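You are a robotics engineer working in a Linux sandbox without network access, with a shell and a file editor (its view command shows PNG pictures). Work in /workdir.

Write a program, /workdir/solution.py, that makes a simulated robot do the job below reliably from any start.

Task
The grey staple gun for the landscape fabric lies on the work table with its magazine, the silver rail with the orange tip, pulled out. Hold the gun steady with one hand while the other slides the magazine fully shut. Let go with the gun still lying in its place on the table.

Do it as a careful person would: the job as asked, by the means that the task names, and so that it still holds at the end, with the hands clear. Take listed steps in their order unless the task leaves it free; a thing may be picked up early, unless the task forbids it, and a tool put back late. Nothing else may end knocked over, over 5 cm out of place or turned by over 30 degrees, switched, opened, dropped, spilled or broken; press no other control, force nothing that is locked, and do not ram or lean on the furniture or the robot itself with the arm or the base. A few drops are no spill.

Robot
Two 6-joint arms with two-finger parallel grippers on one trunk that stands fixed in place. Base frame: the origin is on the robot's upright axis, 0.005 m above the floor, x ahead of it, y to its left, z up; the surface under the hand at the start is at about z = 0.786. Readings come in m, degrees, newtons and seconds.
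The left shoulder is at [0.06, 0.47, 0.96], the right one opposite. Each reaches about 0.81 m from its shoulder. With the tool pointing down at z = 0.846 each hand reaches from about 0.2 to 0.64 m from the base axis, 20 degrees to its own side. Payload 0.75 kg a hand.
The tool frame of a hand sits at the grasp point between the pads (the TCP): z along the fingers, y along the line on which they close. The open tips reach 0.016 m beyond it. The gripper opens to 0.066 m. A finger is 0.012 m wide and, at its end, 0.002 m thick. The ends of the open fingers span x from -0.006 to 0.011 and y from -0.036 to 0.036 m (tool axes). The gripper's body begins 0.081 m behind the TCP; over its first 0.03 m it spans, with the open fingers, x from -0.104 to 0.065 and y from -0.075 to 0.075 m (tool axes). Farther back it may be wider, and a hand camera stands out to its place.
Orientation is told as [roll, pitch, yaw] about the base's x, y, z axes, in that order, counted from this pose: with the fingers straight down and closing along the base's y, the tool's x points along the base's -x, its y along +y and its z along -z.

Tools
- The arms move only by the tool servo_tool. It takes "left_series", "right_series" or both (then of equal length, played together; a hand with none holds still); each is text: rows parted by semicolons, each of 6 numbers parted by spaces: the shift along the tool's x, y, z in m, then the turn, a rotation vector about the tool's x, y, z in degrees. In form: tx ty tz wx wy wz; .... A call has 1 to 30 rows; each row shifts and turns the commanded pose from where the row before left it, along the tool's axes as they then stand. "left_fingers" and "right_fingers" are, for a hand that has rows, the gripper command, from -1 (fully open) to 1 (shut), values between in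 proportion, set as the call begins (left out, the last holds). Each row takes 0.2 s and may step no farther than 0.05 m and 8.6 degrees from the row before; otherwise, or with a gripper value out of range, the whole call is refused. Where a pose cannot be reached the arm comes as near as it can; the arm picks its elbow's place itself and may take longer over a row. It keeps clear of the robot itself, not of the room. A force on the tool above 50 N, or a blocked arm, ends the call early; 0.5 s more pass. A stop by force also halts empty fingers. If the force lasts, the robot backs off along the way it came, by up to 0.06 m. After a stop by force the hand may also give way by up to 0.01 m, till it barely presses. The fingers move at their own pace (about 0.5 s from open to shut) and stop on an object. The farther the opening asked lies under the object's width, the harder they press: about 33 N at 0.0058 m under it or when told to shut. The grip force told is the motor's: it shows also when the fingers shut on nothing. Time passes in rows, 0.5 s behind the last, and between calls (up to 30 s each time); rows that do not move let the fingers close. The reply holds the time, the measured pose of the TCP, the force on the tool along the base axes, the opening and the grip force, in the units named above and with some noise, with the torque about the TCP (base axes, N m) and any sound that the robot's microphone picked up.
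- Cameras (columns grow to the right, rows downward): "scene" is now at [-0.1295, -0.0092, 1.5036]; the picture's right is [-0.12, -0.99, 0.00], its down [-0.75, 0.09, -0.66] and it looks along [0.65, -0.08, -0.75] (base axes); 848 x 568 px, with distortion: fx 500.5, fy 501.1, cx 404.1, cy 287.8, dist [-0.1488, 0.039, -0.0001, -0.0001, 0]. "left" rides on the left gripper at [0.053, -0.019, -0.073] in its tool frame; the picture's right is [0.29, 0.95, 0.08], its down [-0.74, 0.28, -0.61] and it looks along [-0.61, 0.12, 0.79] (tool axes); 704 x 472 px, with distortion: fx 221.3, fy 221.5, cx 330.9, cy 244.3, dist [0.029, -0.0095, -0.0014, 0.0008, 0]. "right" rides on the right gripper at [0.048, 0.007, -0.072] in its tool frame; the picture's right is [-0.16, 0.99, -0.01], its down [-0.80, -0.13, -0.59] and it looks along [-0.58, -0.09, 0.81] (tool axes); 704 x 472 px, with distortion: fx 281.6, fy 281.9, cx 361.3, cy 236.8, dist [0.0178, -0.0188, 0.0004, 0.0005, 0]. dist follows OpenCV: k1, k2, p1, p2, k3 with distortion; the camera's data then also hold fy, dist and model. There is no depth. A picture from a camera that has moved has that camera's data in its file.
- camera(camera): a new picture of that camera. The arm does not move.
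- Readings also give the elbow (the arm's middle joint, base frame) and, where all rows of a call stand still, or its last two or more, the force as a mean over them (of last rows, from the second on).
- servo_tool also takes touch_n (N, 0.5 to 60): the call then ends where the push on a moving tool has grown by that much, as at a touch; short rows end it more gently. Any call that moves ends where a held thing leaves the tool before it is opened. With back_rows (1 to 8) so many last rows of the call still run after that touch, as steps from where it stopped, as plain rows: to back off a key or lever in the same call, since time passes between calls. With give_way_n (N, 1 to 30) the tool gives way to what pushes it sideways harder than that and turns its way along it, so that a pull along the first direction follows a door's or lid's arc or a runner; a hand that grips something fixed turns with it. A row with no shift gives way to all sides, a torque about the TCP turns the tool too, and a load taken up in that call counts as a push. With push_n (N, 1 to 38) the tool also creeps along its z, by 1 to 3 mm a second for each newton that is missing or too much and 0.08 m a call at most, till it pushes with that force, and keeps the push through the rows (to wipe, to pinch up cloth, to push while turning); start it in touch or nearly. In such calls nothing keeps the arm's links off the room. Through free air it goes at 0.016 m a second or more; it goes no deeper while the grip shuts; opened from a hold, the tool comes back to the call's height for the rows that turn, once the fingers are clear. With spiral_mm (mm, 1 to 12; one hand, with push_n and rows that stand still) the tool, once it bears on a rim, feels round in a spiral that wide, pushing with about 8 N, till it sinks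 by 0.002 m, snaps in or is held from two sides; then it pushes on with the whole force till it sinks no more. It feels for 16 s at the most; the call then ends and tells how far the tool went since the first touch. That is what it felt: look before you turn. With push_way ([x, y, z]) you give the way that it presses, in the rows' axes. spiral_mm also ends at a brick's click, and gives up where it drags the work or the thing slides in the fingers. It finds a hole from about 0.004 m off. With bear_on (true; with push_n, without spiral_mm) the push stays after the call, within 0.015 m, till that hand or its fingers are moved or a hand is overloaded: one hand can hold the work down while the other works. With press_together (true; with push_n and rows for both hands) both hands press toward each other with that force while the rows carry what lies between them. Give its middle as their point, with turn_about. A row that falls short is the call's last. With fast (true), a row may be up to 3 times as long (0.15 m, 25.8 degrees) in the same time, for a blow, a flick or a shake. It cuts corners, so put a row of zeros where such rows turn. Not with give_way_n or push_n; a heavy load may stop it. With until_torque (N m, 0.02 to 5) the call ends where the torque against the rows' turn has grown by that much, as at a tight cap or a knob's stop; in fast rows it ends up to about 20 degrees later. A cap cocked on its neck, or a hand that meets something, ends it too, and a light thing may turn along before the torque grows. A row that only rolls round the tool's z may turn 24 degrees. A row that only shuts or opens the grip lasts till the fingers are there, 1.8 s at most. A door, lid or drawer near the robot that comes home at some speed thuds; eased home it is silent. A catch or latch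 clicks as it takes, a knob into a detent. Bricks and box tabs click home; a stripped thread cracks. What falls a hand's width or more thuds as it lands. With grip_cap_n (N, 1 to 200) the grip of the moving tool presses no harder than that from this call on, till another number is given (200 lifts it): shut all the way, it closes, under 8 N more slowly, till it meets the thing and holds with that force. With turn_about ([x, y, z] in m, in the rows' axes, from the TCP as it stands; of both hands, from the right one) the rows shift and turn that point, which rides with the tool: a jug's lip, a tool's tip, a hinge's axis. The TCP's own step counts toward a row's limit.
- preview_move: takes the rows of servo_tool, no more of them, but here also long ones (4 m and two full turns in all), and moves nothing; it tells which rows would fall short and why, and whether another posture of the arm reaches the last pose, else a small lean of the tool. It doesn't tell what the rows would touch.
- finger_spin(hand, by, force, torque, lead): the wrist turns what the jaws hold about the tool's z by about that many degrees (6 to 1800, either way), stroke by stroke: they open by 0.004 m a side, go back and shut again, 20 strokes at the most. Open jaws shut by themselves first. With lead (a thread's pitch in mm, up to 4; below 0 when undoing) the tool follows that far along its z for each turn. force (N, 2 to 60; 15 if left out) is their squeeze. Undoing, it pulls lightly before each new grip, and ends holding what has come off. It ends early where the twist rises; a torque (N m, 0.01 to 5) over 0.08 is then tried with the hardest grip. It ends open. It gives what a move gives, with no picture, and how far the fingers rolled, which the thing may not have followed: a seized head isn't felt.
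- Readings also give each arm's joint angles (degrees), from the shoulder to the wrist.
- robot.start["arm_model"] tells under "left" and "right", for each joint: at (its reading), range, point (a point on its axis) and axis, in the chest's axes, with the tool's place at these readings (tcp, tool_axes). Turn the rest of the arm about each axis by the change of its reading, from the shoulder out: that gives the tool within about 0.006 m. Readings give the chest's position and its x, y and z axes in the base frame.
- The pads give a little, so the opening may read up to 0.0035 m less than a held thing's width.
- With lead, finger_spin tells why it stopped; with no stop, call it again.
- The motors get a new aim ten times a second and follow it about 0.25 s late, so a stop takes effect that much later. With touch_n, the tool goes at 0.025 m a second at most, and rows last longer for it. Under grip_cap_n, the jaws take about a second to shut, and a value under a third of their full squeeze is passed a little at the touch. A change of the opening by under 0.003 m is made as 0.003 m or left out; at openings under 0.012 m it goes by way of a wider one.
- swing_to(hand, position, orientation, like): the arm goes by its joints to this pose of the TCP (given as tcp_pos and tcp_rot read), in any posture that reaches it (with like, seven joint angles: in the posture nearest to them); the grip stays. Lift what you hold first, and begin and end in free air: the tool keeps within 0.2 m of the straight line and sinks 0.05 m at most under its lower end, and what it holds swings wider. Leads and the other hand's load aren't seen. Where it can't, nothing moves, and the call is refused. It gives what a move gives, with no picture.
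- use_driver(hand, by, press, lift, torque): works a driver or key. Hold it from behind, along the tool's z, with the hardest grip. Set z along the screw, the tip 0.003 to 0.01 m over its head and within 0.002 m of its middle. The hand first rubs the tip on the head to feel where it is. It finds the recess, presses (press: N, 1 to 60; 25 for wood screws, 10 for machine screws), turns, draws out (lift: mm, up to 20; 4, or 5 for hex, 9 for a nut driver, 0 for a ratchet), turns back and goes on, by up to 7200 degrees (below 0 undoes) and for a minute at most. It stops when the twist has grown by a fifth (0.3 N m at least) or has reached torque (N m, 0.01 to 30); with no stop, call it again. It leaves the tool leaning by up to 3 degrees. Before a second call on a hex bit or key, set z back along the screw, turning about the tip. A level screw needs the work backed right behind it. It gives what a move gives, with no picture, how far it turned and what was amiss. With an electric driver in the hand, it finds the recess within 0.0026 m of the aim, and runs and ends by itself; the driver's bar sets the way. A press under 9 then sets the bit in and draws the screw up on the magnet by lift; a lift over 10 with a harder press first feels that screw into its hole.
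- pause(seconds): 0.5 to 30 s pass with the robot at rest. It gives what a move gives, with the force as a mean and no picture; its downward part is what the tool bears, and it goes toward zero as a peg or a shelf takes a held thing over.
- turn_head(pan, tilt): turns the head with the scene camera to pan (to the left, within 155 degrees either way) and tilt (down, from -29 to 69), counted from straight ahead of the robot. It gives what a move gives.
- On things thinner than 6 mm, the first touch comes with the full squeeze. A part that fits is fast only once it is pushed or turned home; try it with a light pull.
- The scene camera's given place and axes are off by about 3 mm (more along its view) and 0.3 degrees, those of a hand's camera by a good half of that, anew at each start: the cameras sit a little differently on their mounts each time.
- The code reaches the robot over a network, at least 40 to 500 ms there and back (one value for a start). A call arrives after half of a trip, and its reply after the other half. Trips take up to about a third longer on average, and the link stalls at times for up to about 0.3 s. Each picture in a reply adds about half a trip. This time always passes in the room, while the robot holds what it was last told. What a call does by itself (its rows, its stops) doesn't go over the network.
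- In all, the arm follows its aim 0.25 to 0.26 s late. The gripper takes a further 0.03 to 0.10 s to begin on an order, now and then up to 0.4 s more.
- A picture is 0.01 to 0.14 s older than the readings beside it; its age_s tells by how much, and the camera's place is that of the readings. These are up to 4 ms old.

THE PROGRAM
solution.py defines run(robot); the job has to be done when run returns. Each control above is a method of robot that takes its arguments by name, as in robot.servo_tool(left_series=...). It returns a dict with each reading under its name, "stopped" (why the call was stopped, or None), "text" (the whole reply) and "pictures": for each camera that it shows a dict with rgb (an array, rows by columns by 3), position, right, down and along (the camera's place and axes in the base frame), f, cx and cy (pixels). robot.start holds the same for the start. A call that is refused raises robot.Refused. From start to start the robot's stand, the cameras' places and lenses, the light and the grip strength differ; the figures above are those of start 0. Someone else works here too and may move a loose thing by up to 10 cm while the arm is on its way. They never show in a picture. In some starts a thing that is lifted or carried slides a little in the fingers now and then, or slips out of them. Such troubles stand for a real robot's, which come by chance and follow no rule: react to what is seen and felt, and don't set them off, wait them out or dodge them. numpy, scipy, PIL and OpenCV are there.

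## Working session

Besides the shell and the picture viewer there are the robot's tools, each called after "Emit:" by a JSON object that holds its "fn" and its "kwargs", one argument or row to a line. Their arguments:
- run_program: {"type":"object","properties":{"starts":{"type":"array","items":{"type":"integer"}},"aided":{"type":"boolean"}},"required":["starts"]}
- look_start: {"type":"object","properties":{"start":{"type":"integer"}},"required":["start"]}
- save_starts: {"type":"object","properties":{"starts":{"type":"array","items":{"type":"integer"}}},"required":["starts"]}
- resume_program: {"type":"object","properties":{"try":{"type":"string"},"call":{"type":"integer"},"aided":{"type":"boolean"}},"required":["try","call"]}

Start 0 reads:
time_s: 0.0
left_tcp_pos: [0.3493, 0.058, 0.9644]
left_tcp_rot: [0.5, 0.4, -0.2]
left_wrist_force: [0.3, 0.6, -0.2]
left_moment: [-0.08, -0.03, 0.01]
left_opening: 0.066
left_finger_force: 0.1
left_joint angles: [54.9, 31.2, 0.0, 62.9, 0.1, 86.6, 54.7]
left_elbow: [0.1792, 0.301, 1.186]
right_tcp_pos: [0.4465, -0.3073, 1.0081]
right_tcp_rot: [-0.2, 0.6, 0.0]
right_wrist_force: [0.1, 1.2, -0.2]
right_moment: [-0.04, 0.04, 0.02]
right_opening: 0.066
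right_finger_force: 0.1
right_joint angles: [22.8, 12.6, 0.0, 83.6, 0.1, 84.6, 22.7]
right_elbow: [0.1738, -0.4221, 1.24]
chest position: [0.0, 0.0002, 0.96]
chest axes: [[1.0, 0.0, 0.0], [0.0, 1.0, 0.0], [0.0, 0.0, 1.0]]
head pan, tilt: [-6.7, 48.9]
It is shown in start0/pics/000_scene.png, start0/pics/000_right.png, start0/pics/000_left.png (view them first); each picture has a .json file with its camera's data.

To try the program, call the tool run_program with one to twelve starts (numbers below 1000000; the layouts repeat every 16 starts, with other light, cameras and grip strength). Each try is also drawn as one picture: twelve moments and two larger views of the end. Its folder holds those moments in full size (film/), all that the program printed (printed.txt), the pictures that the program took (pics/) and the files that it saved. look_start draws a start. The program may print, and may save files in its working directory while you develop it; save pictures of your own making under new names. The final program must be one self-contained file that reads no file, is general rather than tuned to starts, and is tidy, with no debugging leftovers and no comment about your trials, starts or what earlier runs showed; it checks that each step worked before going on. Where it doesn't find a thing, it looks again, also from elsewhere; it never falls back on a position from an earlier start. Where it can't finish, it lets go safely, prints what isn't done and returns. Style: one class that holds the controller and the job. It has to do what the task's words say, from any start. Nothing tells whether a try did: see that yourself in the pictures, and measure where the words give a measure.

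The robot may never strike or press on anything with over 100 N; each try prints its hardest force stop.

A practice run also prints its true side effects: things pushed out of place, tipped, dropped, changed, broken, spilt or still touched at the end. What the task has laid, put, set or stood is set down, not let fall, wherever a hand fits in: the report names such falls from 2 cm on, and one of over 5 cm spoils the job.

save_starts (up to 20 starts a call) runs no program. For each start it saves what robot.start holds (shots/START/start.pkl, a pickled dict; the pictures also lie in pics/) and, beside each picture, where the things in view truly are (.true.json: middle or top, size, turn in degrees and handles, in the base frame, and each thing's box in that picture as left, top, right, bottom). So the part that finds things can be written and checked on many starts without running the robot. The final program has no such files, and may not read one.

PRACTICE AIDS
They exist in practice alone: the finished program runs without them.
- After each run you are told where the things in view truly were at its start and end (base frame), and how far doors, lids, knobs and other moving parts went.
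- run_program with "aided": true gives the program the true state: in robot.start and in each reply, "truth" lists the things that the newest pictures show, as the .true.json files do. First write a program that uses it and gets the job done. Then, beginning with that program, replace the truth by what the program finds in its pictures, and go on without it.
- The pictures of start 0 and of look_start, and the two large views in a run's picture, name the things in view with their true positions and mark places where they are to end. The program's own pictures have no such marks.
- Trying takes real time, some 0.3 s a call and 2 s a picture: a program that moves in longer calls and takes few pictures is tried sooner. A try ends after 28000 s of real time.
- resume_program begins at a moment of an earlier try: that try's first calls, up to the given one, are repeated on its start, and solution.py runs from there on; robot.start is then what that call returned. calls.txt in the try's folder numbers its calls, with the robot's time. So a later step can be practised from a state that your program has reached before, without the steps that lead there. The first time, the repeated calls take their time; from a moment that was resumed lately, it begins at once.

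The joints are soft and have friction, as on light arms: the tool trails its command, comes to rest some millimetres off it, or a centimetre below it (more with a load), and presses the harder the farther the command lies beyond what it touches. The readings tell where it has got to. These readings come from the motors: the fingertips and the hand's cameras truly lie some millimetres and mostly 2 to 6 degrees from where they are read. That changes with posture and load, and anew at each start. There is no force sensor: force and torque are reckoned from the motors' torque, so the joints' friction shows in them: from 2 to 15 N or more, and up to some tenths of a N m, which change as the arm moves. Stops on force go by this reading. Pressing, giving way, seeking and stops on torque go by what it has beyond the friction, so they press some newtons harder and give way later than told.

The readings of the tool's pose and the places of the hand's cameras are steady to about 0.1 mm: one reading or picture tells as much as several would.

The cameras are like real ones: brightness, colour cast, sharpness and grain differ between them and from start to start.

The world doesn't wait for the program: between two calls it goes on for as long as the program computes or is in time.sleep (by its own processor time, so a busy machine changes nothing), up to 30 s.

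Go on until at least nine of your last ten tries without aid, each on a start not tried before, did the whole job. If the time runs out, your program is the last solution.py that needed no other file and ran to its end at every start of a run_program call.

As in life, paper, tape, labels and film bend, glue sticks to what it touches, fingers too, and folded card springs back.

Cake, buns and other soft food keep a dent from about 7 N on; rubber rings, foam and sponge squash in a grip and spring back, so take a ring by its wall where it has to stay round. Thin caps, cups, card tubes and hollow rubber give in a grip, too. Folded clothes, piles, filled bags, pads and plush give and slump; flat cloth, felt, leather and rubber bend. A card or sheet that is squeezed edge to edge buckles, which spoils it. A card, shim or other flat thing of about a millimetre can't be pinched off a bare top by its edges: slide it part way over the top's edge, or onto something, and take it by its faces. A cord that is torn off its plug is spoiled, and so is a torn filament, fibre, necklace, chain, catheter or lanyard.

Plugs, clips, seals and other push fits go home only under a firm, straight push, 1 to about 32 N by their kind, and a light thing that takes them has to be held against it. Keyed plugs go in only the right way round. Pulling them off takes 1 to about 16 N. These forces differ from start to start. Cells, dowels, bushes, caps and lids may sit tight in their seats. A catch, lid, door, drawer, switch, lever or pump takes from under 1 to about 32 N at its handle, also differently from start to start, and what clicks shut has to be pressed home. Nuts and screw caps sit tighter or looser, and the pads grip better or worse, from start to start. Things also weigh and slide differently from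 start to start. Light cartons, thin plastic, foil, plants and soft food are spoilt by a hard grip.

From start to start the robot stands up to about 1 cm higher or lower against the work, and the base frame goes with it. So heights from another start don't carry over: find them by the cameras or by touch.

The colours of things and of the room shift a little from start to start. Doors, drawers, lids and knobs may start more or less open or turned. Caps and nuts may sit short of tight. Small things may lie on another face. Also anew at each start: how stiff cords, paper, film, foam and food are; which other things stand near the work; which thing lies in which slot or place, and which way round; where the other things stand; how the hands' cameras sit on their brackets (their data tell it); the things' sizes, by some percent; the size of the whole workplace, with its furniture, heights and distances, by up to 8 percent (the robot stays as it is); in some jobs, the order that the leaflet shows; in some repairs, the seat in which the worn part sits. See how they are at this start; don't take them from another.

```bash
cd /workdir && ls -laR . | head -50 && cat start0/pics/*.json; nproc; free -g; python3 -c "import cv2, scipy, numpy; print(cv2.__version__, scipy.__version__, numpy.__version__)"; pip list 2>/dev/null
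```

```text
.:
total 16
drwxr-xr-x  4 agent agent 4096 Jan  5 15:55 .
drwxr-xr-x 22 root  root  4096 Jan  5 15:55 ..
drwxr-xr-x  2 agent agent 4096 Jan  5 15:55 pics
drwxr-xr-x  3 agent agent 4096 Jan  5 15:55 start0

./pics:
total 8
drwxr-xr-x 2 agent agent 4096 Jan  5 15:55 .
drwxr-xr-x 4 agent agent 4096 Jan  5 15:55 ..

./start0:
total 12
drwxr-xr-x 3 agent agent 4096 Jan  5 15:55 .
drwxr-xr-x 4 agent agent 4096 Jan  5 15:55 ..
drwxr-xr-x 2 agent agent 4096 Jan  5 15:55 pics

./start0/pics:
total 1588
drwxr-xr-x 2 agent agent   4096 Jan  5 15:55 .
drwxr-xr-x 3 agent agent   4096 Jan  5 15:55 ..
-rw-r--r-- 1 agent agent    274 Jan  1  1970 000_left.json
-rw-r--r-- 1 agent agent 434922 Jan  1  1970 000_left.png
-rw-r--r-- 1 agent agent    274 Jan  1  1970 000_right.json
-rw-r--r-- 1 agent agent 457976 Jan  1  1970 000_right.png
-rw-r--r-- 1 agent agent    279 Jan  1  1970 000_scene.json
-rw-r--r-- 1 agent agent 705150 Jan  1  1970 000_scene.png
{"position": [0.2972, 0.04, 1.0373], "right": [-0.2855, 0.9558, -0.0706], "down": [0.7441, 0.2675, 0.6122], "along": [0.604, 0.1221, -0.7876], "f": 221.3, "cx": 330.9, "cy": 244.3, "fy": 221.5, "dist": [0.029, -0.0095, -0.0014, 0.0008, 0], "model": "radial", "age_s": 0.031}{"position": [0.4002, -0.3, 1.0807], "right": [0.159, 0.9873, 0.0043], "down": [0.8021, -0.1317, 0.5825], "along": [0.5756, -0.0892, -0.8128], "f": 281.6, "cx": 361.3, "cy": 236.8, "fy": 281.9, "dist": [0.0178, -0.0188, 0.0004, 0.0005, 0], "model": "radial", "age_s": 0.049}{"position": [-0.1295, -0.0092, 1.5036], "right": [-0.1173, -0.9931, 0.0], "down": [-0.748, 0.0884, -0.6578], "along": [0.6532, -0.0772, -0.7532], "f": 500.5, "cx": 404.1, "cy": 287.8, "fy": 501.1, "dist": [-0.1488, 0.039, -0.0001, -0.0001, 0], "model": "radial", "age_s": 0.037}2
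               total        used        free      shared  buff/cache   available
Mem:               3           0           3           0           0           3
Swap:              0           0           0
4.12.0 1.16.1 2.3.5
```

View /workdir/start0/pics/000_scene.png

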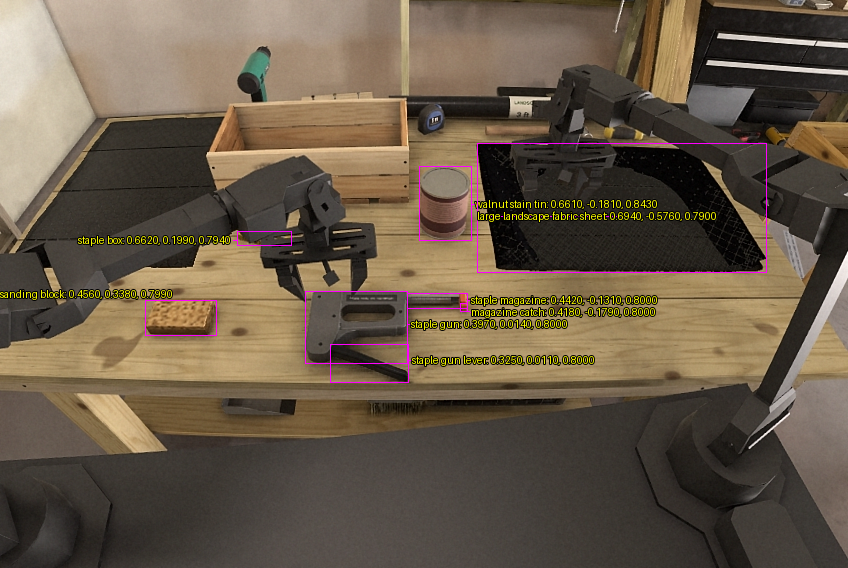

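View /workdir/start0/pics/000_right.png

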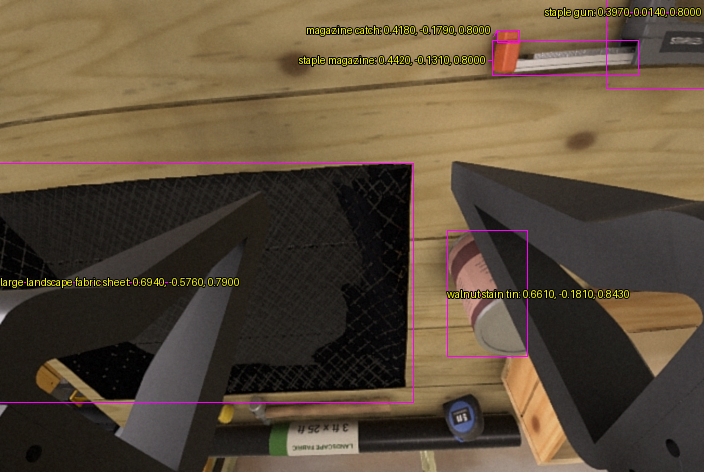

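View /workdir/start0/pics/000_left.png

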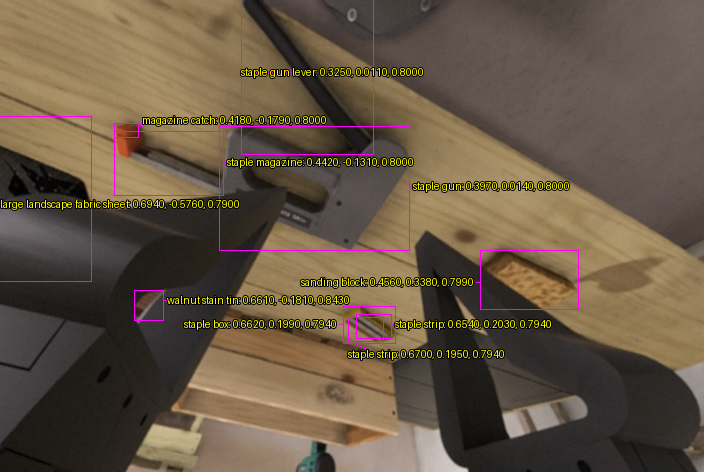

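Emit:
{"fn": "save_starts", "kwargs": {
  "starts": [0,1,2,3,4,5,6,7,8,9,10,11,12,13,14,15,16,17,18,19]
}}

```text
shots/0: start.pkl, pics/000_scene.true.json, pics/000_right.true.json, pics/000_left.true.json
shots/1: start.pkl, pics/000_scene.true.json, pics/000_right.true.json, pics/000_left.true.json
shots/2: start.pkl, pics/000_scene.true.json, pics/000_right.true.json, pics/000_left.true.json
shots/3: start.pkl, pics/000_scene.true.json, pics/000_right.true.json, pics/000_left.true.json
shots/4: start.pkl, pics/000_scene.true.json, pics/000_right.true.json, pics/000_left.true.json
shots/5: start.pkl, pics/000_scene.true.json, pics/000_right.true.json, pics/000_left.true.json
shots/6: start.pkl, pics/000_scene.true.json, pics/000_right.true.json, pics/000_left.true.json
shots/7: start.pkl, pics/000_scene.true.json, pics/000_right.true.json, pics/000_left.true.json
shots/8: start.pkl, pics/000_scene.true.json, pics/000_right.true.json, pics/000_left.true.json
shots/9: start.pkl, pics/000_scene.true.json, pics/000_right.true.json, pics/000_left.true.json
shots/10: start.pkl, pics/000_scene.true.json, pics/000_right.true.json, pics/000_left.true.json
shots/11: start.pkl, pics/000_scene.true.json, pics/000_right.true.json, pics/000_left.true.json
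shots/12: start.pkl, pics/000_scene.true.json, pics/000_right.true.json, pics/000_left.true.json
shots/13: start.pkl, pics/000_scene.true.json, pics/000_right.true.json, pics/000_left.true.json
shots/14: start.pkl, pics/000_scene.true.json, pics/000_right.true.json, pics/000_left.true.json
shots/15: start.pkl, pics/000_scene.true.json, pics/000_right.true.json, pics/000_left.true.json
shots/16: start.pkl, pics/000_scene.true.json, pics/000_right.true.json, pics/000_left.true.json
shots/17: start.pkl, pics/000_scene.true.json, pics/000_right.true.json, pics/000_left.true.json
shots/18: start.pkl, pics/000_scene.true.json, pics/000_right.true.json, pics/000_left.true.json
shots/19: start.pkl, pics/000_scene.true.json, pics/000_right.true.json, pics/000_left.true.json
```

```bash
cd /workdir && ls -la shots/0 shots/0/pics && cat shots/0/pics/000_scene.true.json && python3 -c "
import pickle
s=pickle.load(open('shots/0/start.pkl','rb'))
for k,v in s.items():
    if k=='pictures':
        for c,p in v.items(): print(c,{a:(b if a!='rgb' else b.shape) for a,b in p.items()})
    else: print(k,':',v)
"
```

```text
shots/0:
total 3376
drwxr-xr-x  3 agent agent    4096 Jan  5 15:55 .
drwxr-xr-x 22 agent agent    4096 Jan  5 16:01 ..
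drwxr-xr-x  2 agent agent    4096 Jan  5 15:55 pics
-rw-r--r--  1 agent agent 3443726 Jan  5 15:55 start.pkl

shots/0/pics:
total 1644
drwxr-xr-x 2 agent agent   4096 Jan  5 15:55 .
drwxr-xr-x 3 agent agent   4096 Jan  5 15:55 ..
-rw-r--r-- 1 agent agent    274 Jan  1  1970 000_left.json
-rw-r--r-- 1 agent agent 435750 Jan  1  1970 000_left.png
-rw-r--r-- 1 agent agent   2045 Jan  1  1970 000_left.true.json
-rw-r--r-- 1 agent agent    274 Jan  1  1970 000_right.json
-rw-r--r-- 1 agent agent 475482 Jan  1  1970 000_right.png
-rw-r--r-- 1 agent agent   1896 Jan  1  1970 000_right.true.json
-rw-r--r-- 1 agent agent    279 Jan  1  1970 000_scene.json
-rw-r--r-- 1 agent agent 730061 Jan  1  1970 000_scene.png
-rw-r--r-- 1 agent agent   1988 Jan  1  1970 000_scene.true.json
{"time_s": 0.0, "things": [{"name": "staple gun", "centre": [0.397, 0.014, 0.8], "size": [0.172, 0.029, 0.137], "yaw": 83.0, "tilt": 90, "foot_top_z": [0.786, 0.815], "box": [305, 291, 407, 363]}, {"name": "staple magazine", "centre": [0.442, -0.131, 0.8], "handles": [[0.432, -0.18, 0.8]], "moves": "slides", "axis": [-0.12, -0.99, 0.0], "now": 0.0957, "shut_open": [0.0, 0.101], "box": [407, 293, 467, 308]}, {"name": "staple gun lever", "centre": [0.325, 0.011, 0.8], "handles": [[0.303, -0.027, 0.8]], "moves": "turns", "axis": [0.0, 0.0, 1.0], "pivot": [0.357, 0.076, 0.8], "now": -0.0, "shut_open": [0.0, 27.0], "box": [330, 344, 408, 382]}, {"name": "magazine catch", "centre": [0.418, -0.179, 0.8], "moves": "slides", "axis": [0.99, -0.12, 0.0], "now": -0.0, "shut_open": [0.0, 0.005], "box": [460, 303, 467, 311]}, {"name": "walnut stain tin", "centre": [0.661, -0.181, 0.843], "size": [0.1, 0.1, 0.114], "yaw": 145.0, "tilt": 0, "foot_top_z": [0.786, 0.899], "box": [419, 166, 471, 240]}, {"name": "sanding block",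 "centre": [0.456, 0.338, 0.799], "size": [0.115, 0.063, 0.027], "yaw": -97.0, "tilt": 0, "foot_top_z": [0.786, 0.812], "box": [145, 300, 216, 335]}, {"name": "staple strip", "centre": [0.654, 0.203, 0.794], "size": [0.098, 0.01, 0.01], "yaw": -117.0, "tilt": 0, "foot_top_z": [0.789, 0.799]}, {"name": "staple box", "centre": [0.662, 0.199, 0.794], "size": [0.104, 0.045, 0.017], "yaw": -117.0, "tilt": 0, "foot_top_z": [0.786, 0.802], "box": [237, 231, 291, 245]}, {"name": "staple strip", "centre": [0.67, 0.195, 0.794], "size": [0.098, 0.01, 0.01], "yaw": -117.0, "tilt": 0, "foot_top_z": [0.789, 0.799]}, {"name": "large landscape fabric sheet", "centre": [0.694, -0.576, 0.79], "corners": [[0.88, -0.893, 0.789], [0.947, -0.318, 0.788], [0.514, -0.264, 0.787], [0.445, -0.838, 0.786]], "top_z": 0.831, "own_corners": [[0.446, -0.813, 0.8], [0.51, -0.284, 0.787], [0.523, -0.284, 0.806], [0.46, -0.813, 0.8]], "lies_open": 0.18, "box": [477, 143, 766, 272]}]}stopped : None
text : time_s: 0.0
left_tcp_pos: [0.3493, 0.058, 0.9644]
left_tcp_rot: [0.5, 0.4, -0.2]
left_wrist_force: [0.3, 0.6, -0.2]
left_moment: [-0.08, -0.03, 0.01]
left_opening: 0.066
left_finger_force: 0.1
left_joint angles: [54.9, 31.2, 0.0, 62.9, 0.1, 86.6, 54.7]
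left_elbow: [0.1792, 0.301, 1.186]
right_tcp_pos: [0.4465, -0.3073, 1.0081]
right_tcp_rot: [-0.2, 0.6, 0.0]
right_wrist_force: [0.1, 1.2, -0.2]
right_moment: [-0.04, 0.04, 0.02]
right_opening: 0.066
right_finger_force: 0.1
right_joint angles: [22.8, 12.6, 0.0, 83.6, 0.1, 84.6, 22.7]
right_elbow: [0.1738, -0.4221, 1.24]
chest position: [0.0, 0.0002, 0.96]
chest axes: [[1.0, 0.0, 0.0], [0.0, 1.0, 0.0], [0.0, 0.0, 1.0]]
head pan, tilt: [-6.7, 48.9]
time_s : 0.0
left_tcp_pos : [0.3493, 0.058, 0.9644]
left_tcp_rot : [0.5, 0.4, -0.2]
left_wrist_force : [0.3, 0.6, -0.2]
left_moment : [-0.08, -0.03, 0.01]
left_opening : 0.066
left_finger_force : 0.1
left_joint angles : [54.9, 31.2, 0.0, 62.9, 0.1, 86.6, 54.7]
left_elbow : [0.1792, 0.301, 1.186]
right_tcp_pos : [0.4465, -0.3073, 1.0081]
right_tcp_rot : [-0.2, 0.6, 0.0]
right_wrist_force : [0.1, 1.2, -0.2]
right_moment : [-0.04, 0.04, 0.02]
right_opening : 0.066
right_finger_force : 0.1
right_joint angles : [22.8, 12.6, 0.0, 83.6, 0.1, 84.6, 22.7]
right_elbow : [0.1738, -0.4221, 1.24]
chest position : [0.0, 0.0002, 0.96]
chest axes : [[1.0, 0.0, 0.0], [0.0, 1.0, 0.0], [0.0, 0.0, 1.0]]
head pan, tilt : [-6.7, 48.9]
scene {'position': array([-0.1295, -0.0092,  1.5036]), 'right': array([-0.1173, -0.9931,  0.    ]), 'down': array([-0.748 ,  0.0884, -0.6578]), 'along': array([ 0.6532, -0.0772, -0.7532]), 'f': 500.5, 'cx': 404.1, 'cy': 287.8, 'fy': 501.1, 'dist': array([-1.488e-01,  3.900e-02, -1.000e-04, -1.000e-04,  0.000e+00]), 'model': 'radial', 'age_s': 0.037, 'rgb': (568, 848, 3)}
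right {'position': array([ 0.4002, -0.3   ,  1.0807]), 'right': array([0.159 , 0.9873, 0.0043]), 'down': array([ 0.8021, -0.1317,  0.5825]), 'along': array([ 0.5756, -0.0892, -0.8128]), 'f': 281.6, 'cx': 361.3, 'cy': 236.8, 'fy': 281.9, 'dist': array([ 0.0178, -0.0188,  0.0004,  0.0005,  0.    ]), 'model': 'radial', 'age_s': 0.049, 'rgb': (472, 704, 3)}
left {'position': array([0.2972, 0.04  , 1.0373]), 'right': array([-0.2855,  0.9558, -0.0706]), 'down': array([0.7441, 0.2675, 0.6122]), 'along': array([ 0.604 ,  0.1221, -0.7876]), 'f': 221.3, 'cx': 330.9, 'cy': 244.3, 'fy': 221.5, 'dist': array([ 0.029 , -0.0095, -0.0014,  0.0008,  0.    ]), 'model': 'radial', 'age_s': 0.031, 'rgb': (472, 704, 3)}
arm_model : {'left': {'at': [54.9, 31.25, 0.0, 62.86, 0.08, 86.6, 54.7], 'range': [[-175.0, 175.0], [-104.0, 70.0], [0.0, 0.0], [2.0, 178.0], [-175.0, 175.0], [-105.0, 126.0], [-175.0, 175.0]], 'point': [[0.06, 0.47, -0.0481], [0.06, 0.47, 0.0], [0.06, 0.47, 0.0], [0.1787, 0.301, 0.2256], [0.2934, 0.1378, 0.2113], [0.3508, 0.0562, 0.2041], [0.3499, 0.0572, 0.0994]], 'axis': [[0.0, 0.0, -1.0], [0.8182, 0.5749, 0.0], [0.0, 0.0, 0.0], [0.8182, 0.5749, 0.0], [-0.5735, 0.8161, 0.0715], [0.8181, 0.575, -0.0014], [0.0082, -0.0093, 0.9999]], 'slides': [False, False, False, False, False, False, False], 'tcp': [0.3492, 0.058, 0.0044], 'tool_axes': [[-1.0, 0.0027, 0.0075], [0.0028, 1.0, 0.0092], [-0.0074, 0.0093, -0.9999]]}, 'right': {'at': [22.77, 12.56, 0.0, 83.56, 0.05, 84.57, 22.68], 'range': [[-175.0, 175.0], [-104.0, 70.0], [0.0, 0.0], [2.0, 178.0], [-175.0, 175.0], [-105.0, 126.0], [-175.0, 175.0]], 'point': [[0.06, -0.47, -0.048], [0.06, -0.47, 0.0], [0.06, -0.47, 0.0], [0.1738, -0.4222, 0.2799], [0.3571, -0.3453, 0.2585], [0.4488, -0.3068, 0.2479], [0.4476, -0.3072, 0.1431]], 'axis':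 [[0.0, 0.0, 1.0], [-0.3871, 0.922, 0.0], [0.0, 0.0, 0.0], [-0.3871, 0.922, 0.0], [0.9168, 0.3849, -0.1067], [-0.387, 0.9221, 0.0009], [-0.0116, -0.0038, -0.9999]], 'slides': [False, False, False, False, False, False, False], 'tcp': [0.4466, -0.3075, 0.0481], 'tool_axes': [[-0.9999, -0.0007, 0.0108], [-0.0007, 1.0, -0.0038], [-0.0108, -0.0038, -0.9999]]}}
```

```bash
cd /workdir && mkdir -p dev && cat > dev/mont.py <<'E'
import pickle,cv2,numpy as np,json
for g in range(4):
    ims=[]
    for i in range(g*4,g*4+4):
        s=pickle.load(open(f'shots/{i}/start.pkl','rb'))
        im=s['pictures']['scene']['rgb'][:,:,::-1].copy()
        cv2.putText(im,str(i),(10,30),0,1,(0,255,255),2)
        ims.append(im)
    print([i.shape for i in ims])
    cv2.imwrite(f'dev/m{g}.png',np.vstack([np.hstack(ims[:2]),np.hstack(ims[2:])]))
E
python3 dev/mont.py
```

```text
[(568, 848, 3), (568, 848, 3), (568, 848, 3), (568, 848, 3)]
[(568, 848, 3), (568, 848, 3), (568, 848, 3), (568, 848, 3)]
[(568, 848, 3), (568, 848, 3), (568, 848, 3), (568, 848, 3)]
[(568, 848, 3), (568, 848, 3), (568, 848, 3), (568, 848, 3)]
```

View /workdir/dev/m0.png

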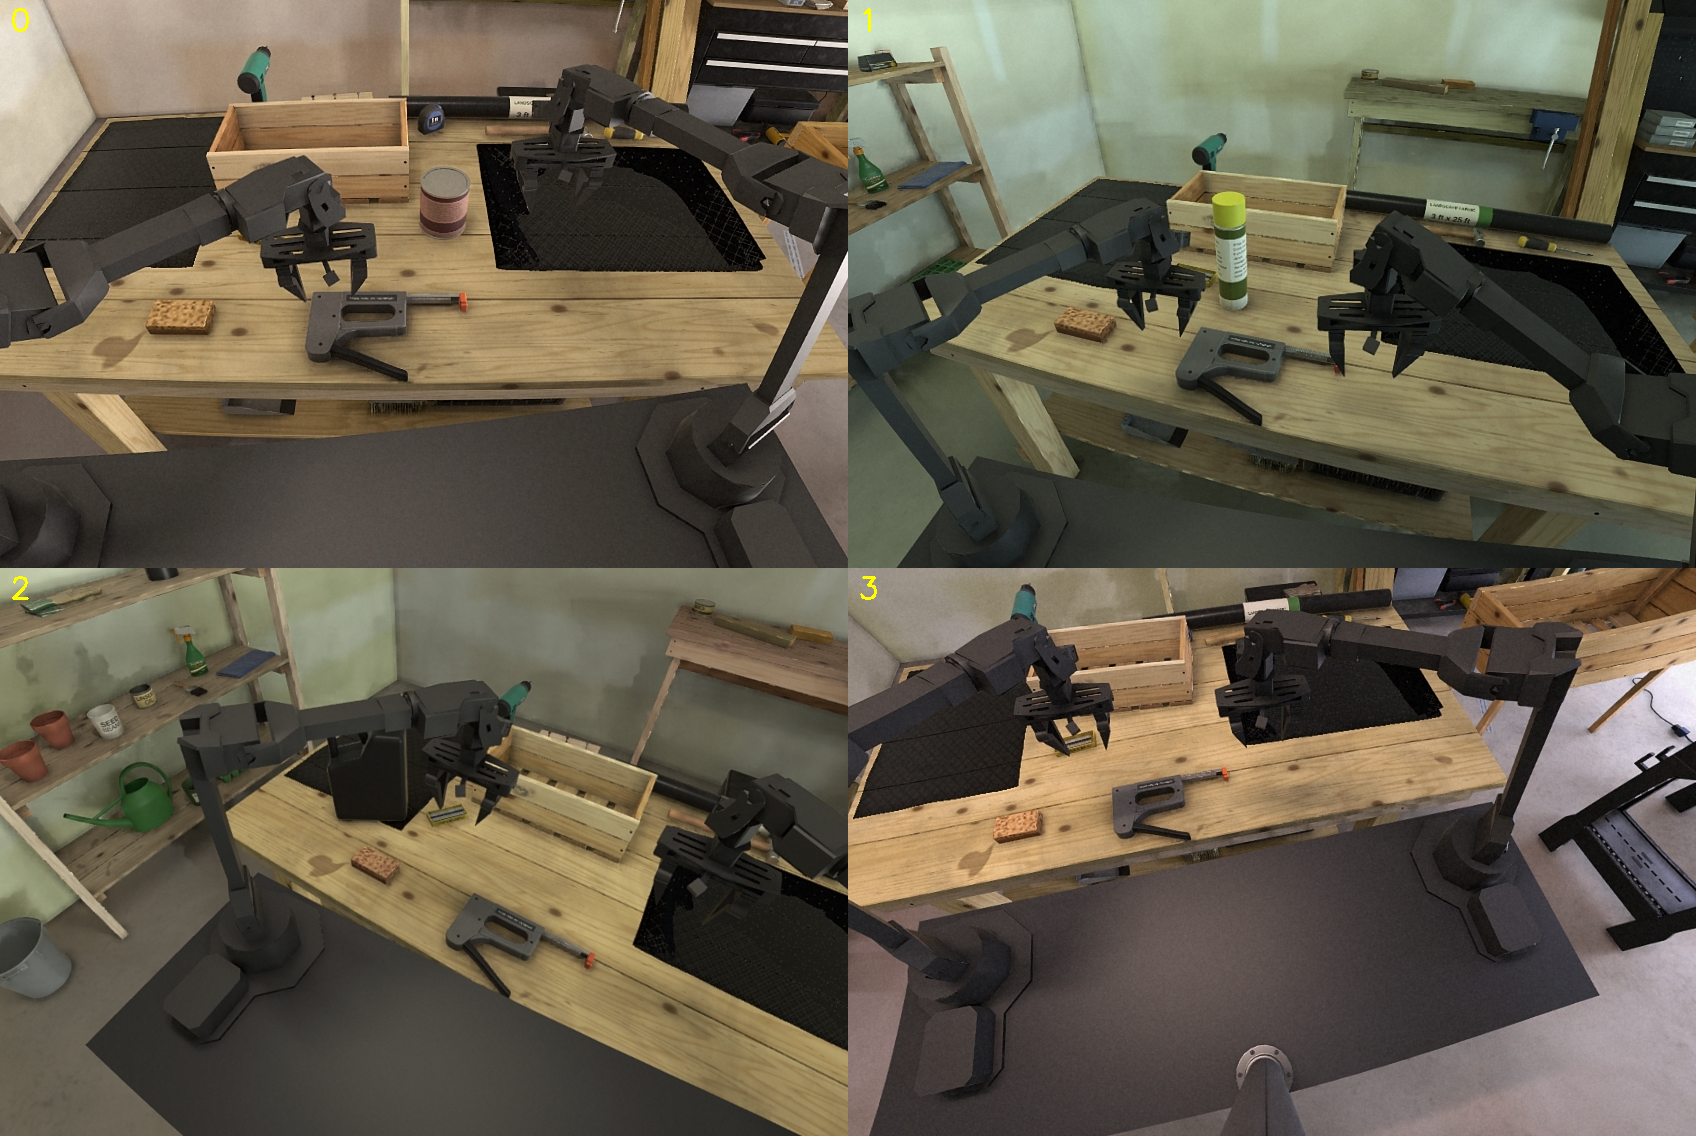

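View /workdir/dev/m1.png

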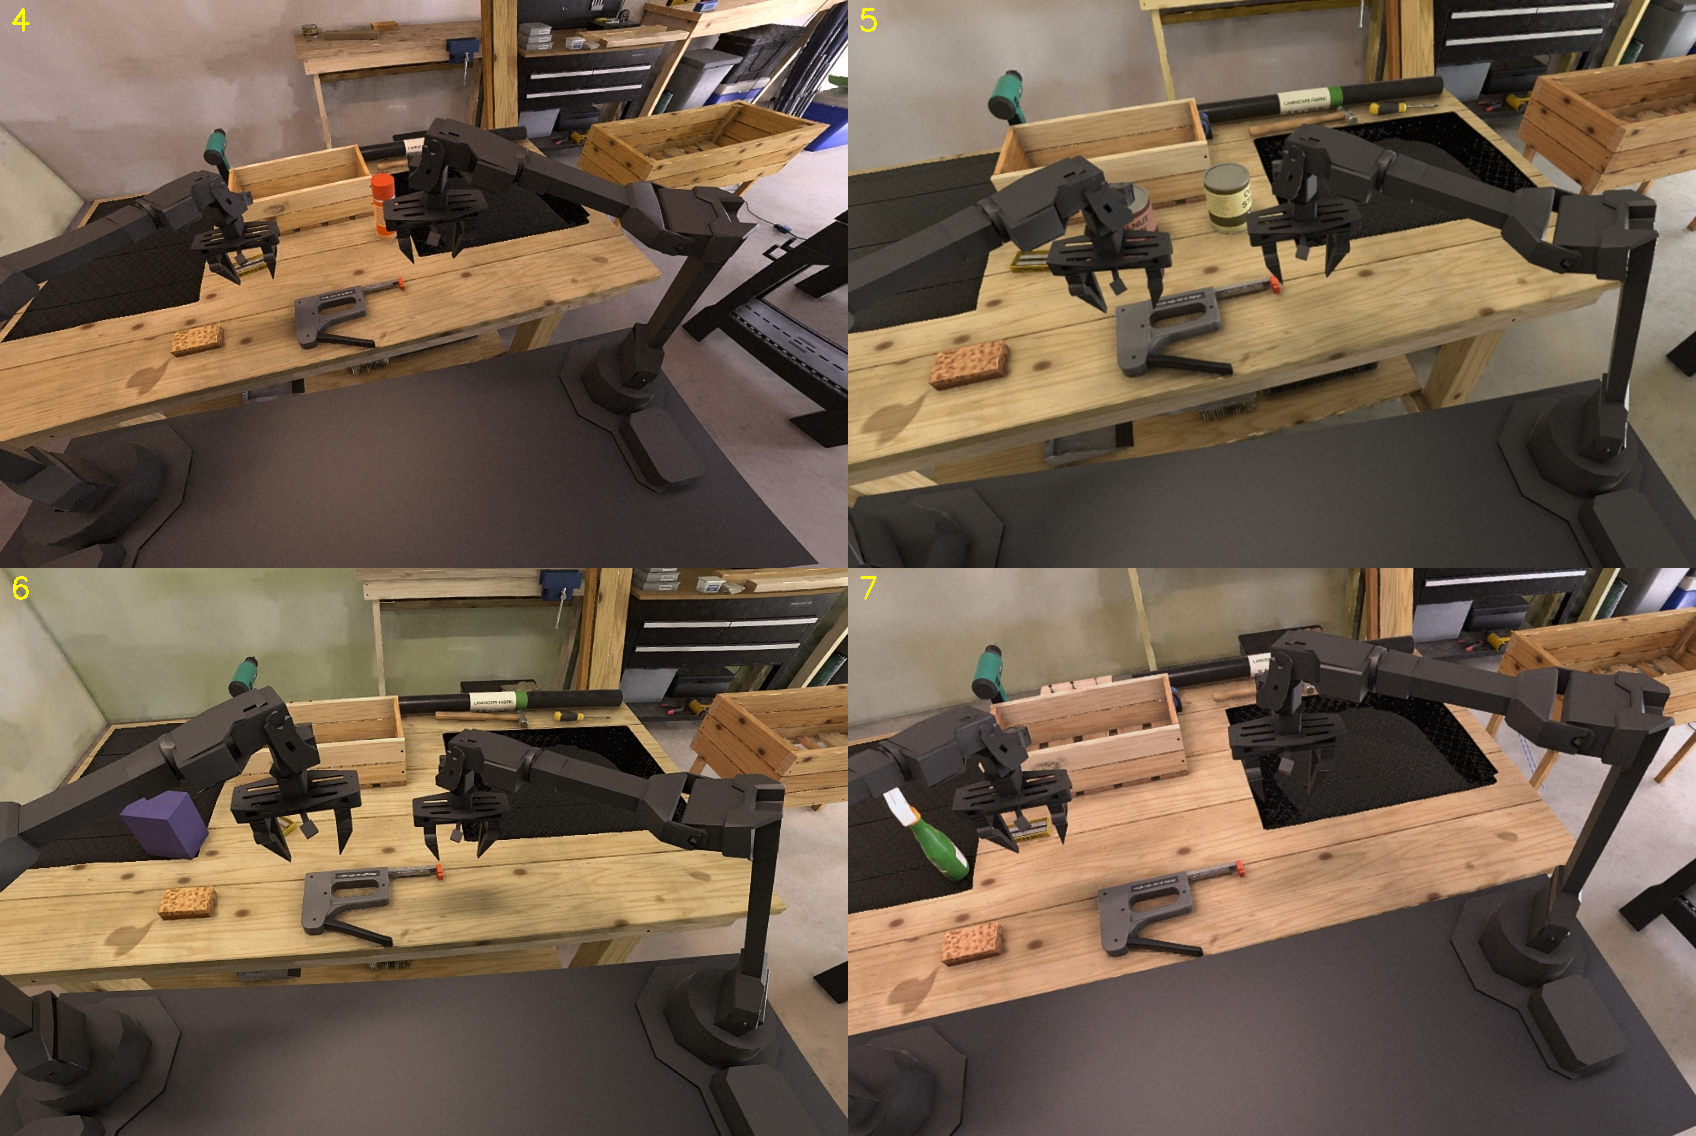

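View /workdir/dev/m2.png

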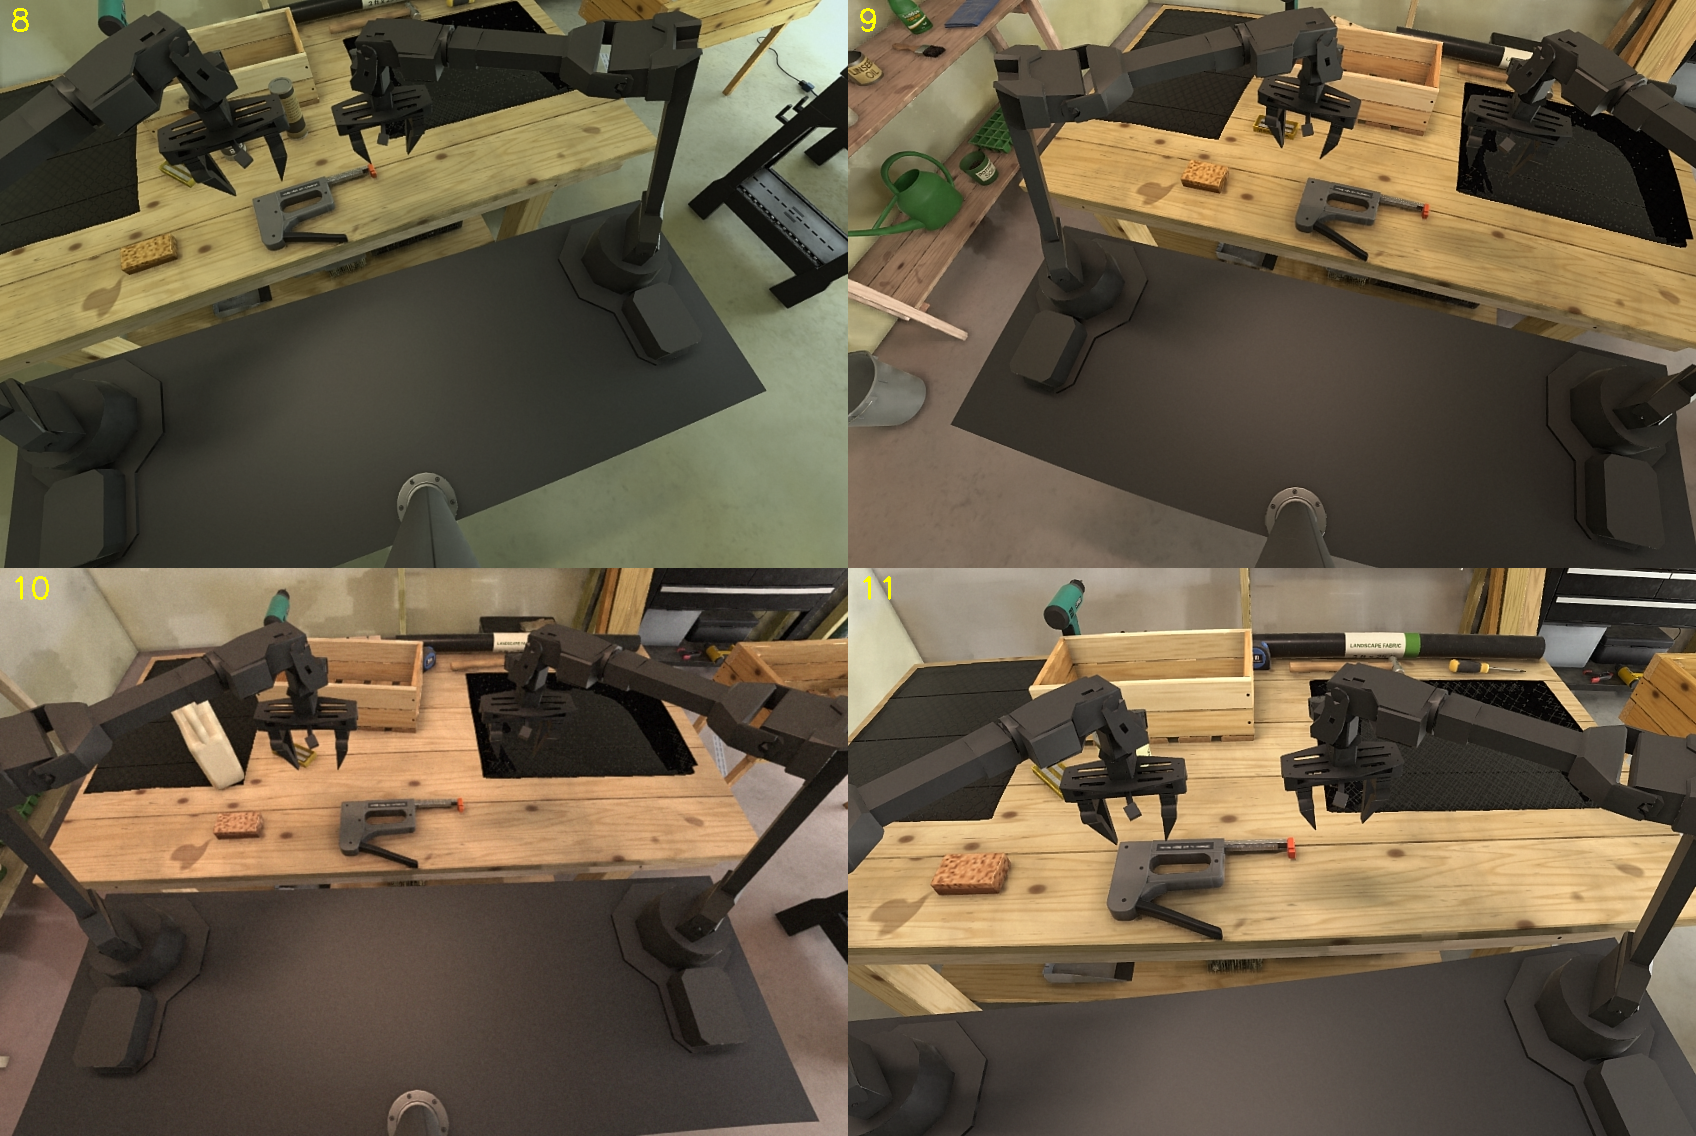

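View /workdir/dev/m3.png

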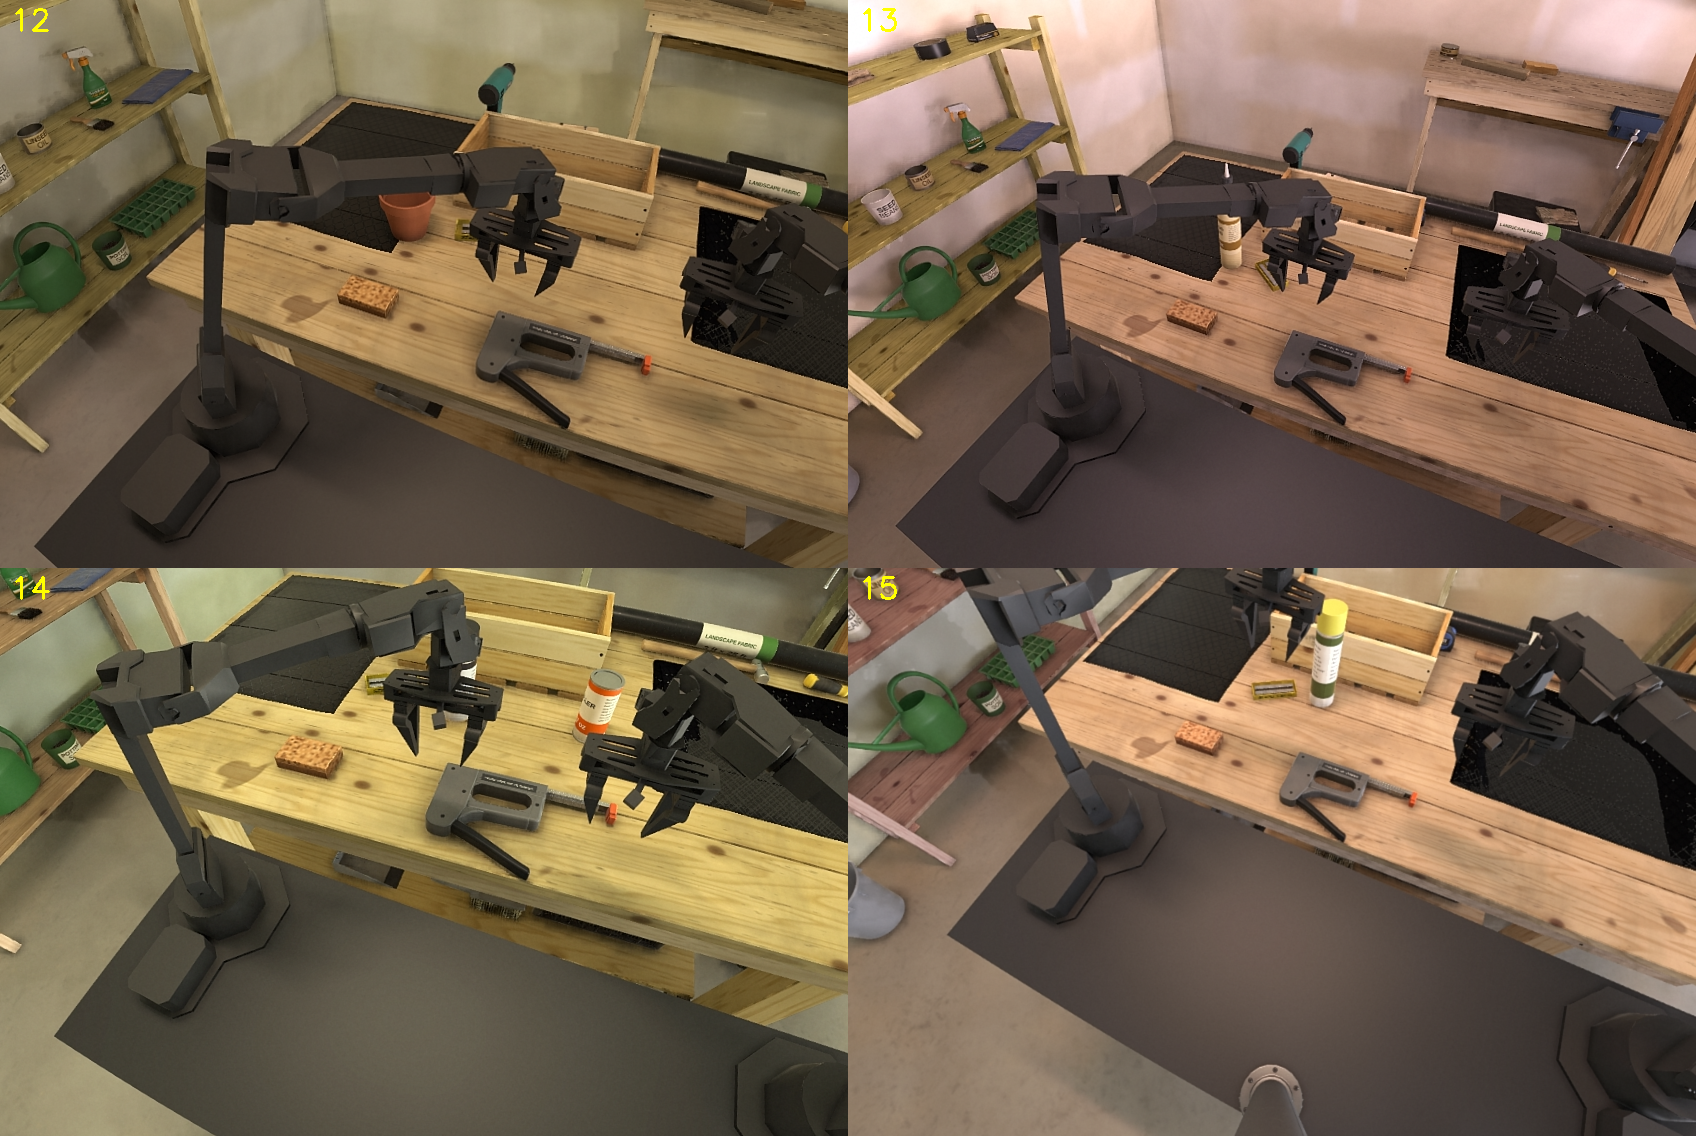

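```bash
cd /workdir && cat > dev/tr.py <<'E'
import pickle,json,sys,glob,os
for i in sorted(int(os.path.basename(d)) for d in glob.glob('shots/*')):
    s=pickle.load(open(f'shots/{i}/start.pkl','rb'))
    T={}
    for c in ('left','right','scene'):
        for t in json.load(open(f'shots/{i}/pics/000_{c}.true.json'))['things']: T[t['name']]=t
    g=T['staple gun'];m=T.get('staple magazine',{});l=T.get('staple gun lever',{})
    print(i,g['centre'],g['size'],g['yaw'],g['foot_top_z'],'mag',m.get('handles'),m.get('axis'),m.get('now'),m.get('shut_open'),'lev',l.get('axis'),'L',s['left_tcp_pos'],'R',s['right_tcp_pos'],s['head pan, tilt'])
E
python3 dev/tr.py
```

```text
0 [0.397, 0.014, 0.8] [0.172, 0.029, 0.137] 83.0 [0.786, 0.815] mag [[0.432, -0.18, 0.8]] [-0.12, -0.99, 0.0] 0.0957 [0.0, 0.101] lev [0.0, 0.0, 1.0] L [0.3493, 0.058, 0.9644] R [0.4465, -0.3073, 1.0081] [-6.7, 48.9]
1 [0.44, 0.166, 0.894] [0.19, 0.032, 0.152] 83.0 [0.878, 0.91] mag [[0.478, -0.05, 0.894]] [-0.12, -0.99, 0.0] 0.1069 [0.0, 0.112] lev [0.0, 0.0, 1.0] L [0.3608, 0.2571, 1.0613] R [0.2835, -0.0614, 1.0968] [9.4, 36.5]
2 [0.319, 0.121, 0.766] [0.165, 0.028, 0.132] 86.0 [0.752, 0.78] mag [[0.359, -0.07, 0.766]] [-0.08, -1.0, 0.0] 0.0975 [0.0, 0.098] lev [0.0, 0.0, 1.0] L [0.3506, 0.2282, 1.0365] R [0.3287, -0.1315, 1.0339] [29.0, 47.2]
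3 [0.372, 0.137, 0.777] [0.164, 0.028, 0.131] 89.0 [0.763, 0.79] mag [[0.424, -0.05, 0.777]] [-0.01, -1.0, 0.0] 0.0969 [0.0, 0.097] lev [0.0, 0.0, 1.0] L [0.3719, 0.1918, 0.9994] R [0.3312, -0.1254, 0.9821] [-12.9, 64.3]
4 [0.378, 0.094, 0.809] [0.173, 0.029, 0.138] 94.0 [0.794, 0.823] mag [[0.448, -0.092, 0.809]] [0.07, -1.0, 0.0] 0.0966 [0.0, 0.102] lev [0.0, 0.0, 1.0] L [0.3628, 0.2077, 1.0113] R [0.2592, -0.1308, 1.1013] [-12.0, 49.8]
5 [0.392, 0.127, 0.864] [0.183, 0.031, 0.146] 96.0 [0.849, 0.88] mag [[0.474, -0.073, 0.864]] [0.1, -0.99, 0.0] 0.1079 [0.0, 0.108] lev [0.0, 0.0, 1.0] L [0.3207, 0.1503, 1.0304] R [0.3386, -0.1029, 1.0299] [-9.9, 48.5]
6 [0.368, 0.121, 0.803] [0.173, 0.029, 0.138] 92.0 [0.789, 0.818] mag [[0.432, -0.073, 0.803]] [0.03, -1.0, 0.0] 0.1021 [0.0, 0.102] lev [0.0, 0.0, 1.0] L [0.2612, 0.1272, 1.0892] R [0.3429, -0.0874, 0.9674] [-3.5, 48.0]
7 [0.312, 0.101, 0.776] [0.164, 0.028, 0.131] 91.0 [0.763, 0.79] mag [[0.368, -0.082, 0.776]] [0.01, -1.0, 0.0] 0.0937 [0.0, 0.097] lev [0.0, 0.0, 1.0] L [0.3589, 0.2147, 0.971] R [0.3198, -0.1522, 1.0187] [-14.9, 54.4]
8 [0.408, 0.093, 0.78] [0.168, 0.028, 0.134] 93.0 [0.766, 0.795] mag [[0.473, -0.095, 0.78]] [0.05, -1.0, 0.0] 0.0991 [0.0, 0.099] lev [0.0, 0.0, 1.0] L [0.2717, 0.1016, 1.0593] R [0.3352, -0.114, 0.9774] [-18.6, 65.0]
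9 [0.383, 0.059, 0.79] [0.167, 0.028, 0.133] 89.0 [0.776, 0.804] mag [[0.436, -0.131, 0.79]] [-0.01, -1.0, 0.0] 0.0983 [0.0, 0.098] lev [0.0, 0.0, 1.0] L [0.3314, 0.1237, 1.0147] R [0.3744, -0.1861, 1.0204] [14.2, 63.5]
10 [0.351, 0.069, 0.782] [0.167, 0.028, 0.133] 91.0 [0.768, 0.797] mag [[0.409, -0.12, 0.782]] [0.01, -1.0, 0.0] 0.0986 [0.0, 0.099] lev [0.0, 0.0, 1.0] L [0.3236, 0.1435, 1.0231] R [0.3688, -0.1978, 0.9939] [-1.8, 59.7]
11 [0.373, 0.118, 0.856] [0.184, 0.031, 0.147] 85.0 [0.84, 0.871] mag [[0.417, -0.095, 0.856]] [-0.08, -1.0, 0.0] 0.1085 [0.0, 0.109] lev [0.0, 0.0, 1.0] L [0.3309, 0.1261, 1.0212] R [0.3237, -0.1434, 1.0223] [-7.1, 49.7]
12 [0.379, 0.108, 0.809] [0.171, 0.029, 0.136] 93.0 [0.795, 0.824] mag [[0.446, -0.076, 0.809]] [0.05, -1.0, 0.0] 0.0944 [0.0, 0.101] lev [0.0, 0.0, 1.0] L [0.385, 0.1629, 0.9735] R [0.3968, -0.1328, 0.9744] [25.2, 45.1]
13 [0.367, 0.133, 0.77] [0.165, 0.028, 0.131] 93.0 [0.756, 0.784] mag [[0.429, -0.043, 0.77]] [0.04, -1.0, 0.0] 0.0894 [0.0, 0.097] lev [0.0, 0.0, 1.0] L [0.3722, 0.1909, 0.9757] R [0.3909, -0.1483, 0.9638] [25.2, 42.7]
14 [0.372, 0.105, 0.909] [0.192, 0.032, 0.153] 93.0 [0.893, 0.925] mag [[0.446, -0.109, 0.909]] [0.05, -1.0, 0.0] 0.1131 [0.0, 0.113] lev [0.0, 0.0, 1.0] L [0.3103, 0.1713, 1.0763] R [0.2782, -0.0827, 1.0747] [21.8, 54.1]
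15 [0.363, 0.151, 0.773] [0.166, 0.028, 0.132] 92.0 [0.759, 0.787] mag [[0.424, -0.036, 0.773]] [0.03, -1.0, 0.0] 0.0979 [0.0, 0.098] lev [0.0, 0.0, 1.0] L [0.3955, 0.293, 1.0533] R [0.342, -0.0912, 1.0197] [25.8, 63.1]
16 [0.398, 0.014, 0.8] [0.172, 0.029, 0.137] 83.0 [0.786, 0.815] mag [[0.432, -0.181, 0.8]] [-0.12, -0.99, 0.0] 0.0957 [0.0, 0.101] lev [0.0, 0.0, 1.0] L [0.3481, 0.069, 1.0209] R [0.4251, -0.2279, 0.9931] [12.0, 53.1]
17 [0.44, 0.166, 0.894] [0.19, 0.032, 0.152] 83.0 [0.878, 0.91] mag [[0.478, -0.05, 0.894]] [-0.11, -0.99, 0.0] 0.1069 [0.0, 0.112] lev [0.0, 0.0, 1.0] L [0.3497, 0.2293, 1.0867] R [0.2841, -0.0565, 1.0602] [25.3, 48.4]
18 [0.319, 0.121, 0.766] [0.165, 0.028, 0.132] 86.0 [0.752, 0.78] mag [[0.359, -0.07, 0.766]] [-0.08, -1.0, 0.0] 0.0975 [0.0, 0.098] lev [0.0, 0.0, 1.0] L [0.3691, 0.1959, 0.9533] R [0.3333, -0.1201, 1.0344] [8.7, 50.1]
19 [0.372, 0.137, 0.777] [0.164, 0.028, 0.131] 89.0 [0.763, 0.79] mag [[0.424, -0.05, 0.777]] [-0.01, -1.0, 0.0] 0.0969 [0.0, 0.097] lev [0.0, 0.0, 1.0] L [0.4083, 0.276, 1.0545] R [0.3287, -0.1331, 1.019] [-9.5, 50.6]
```

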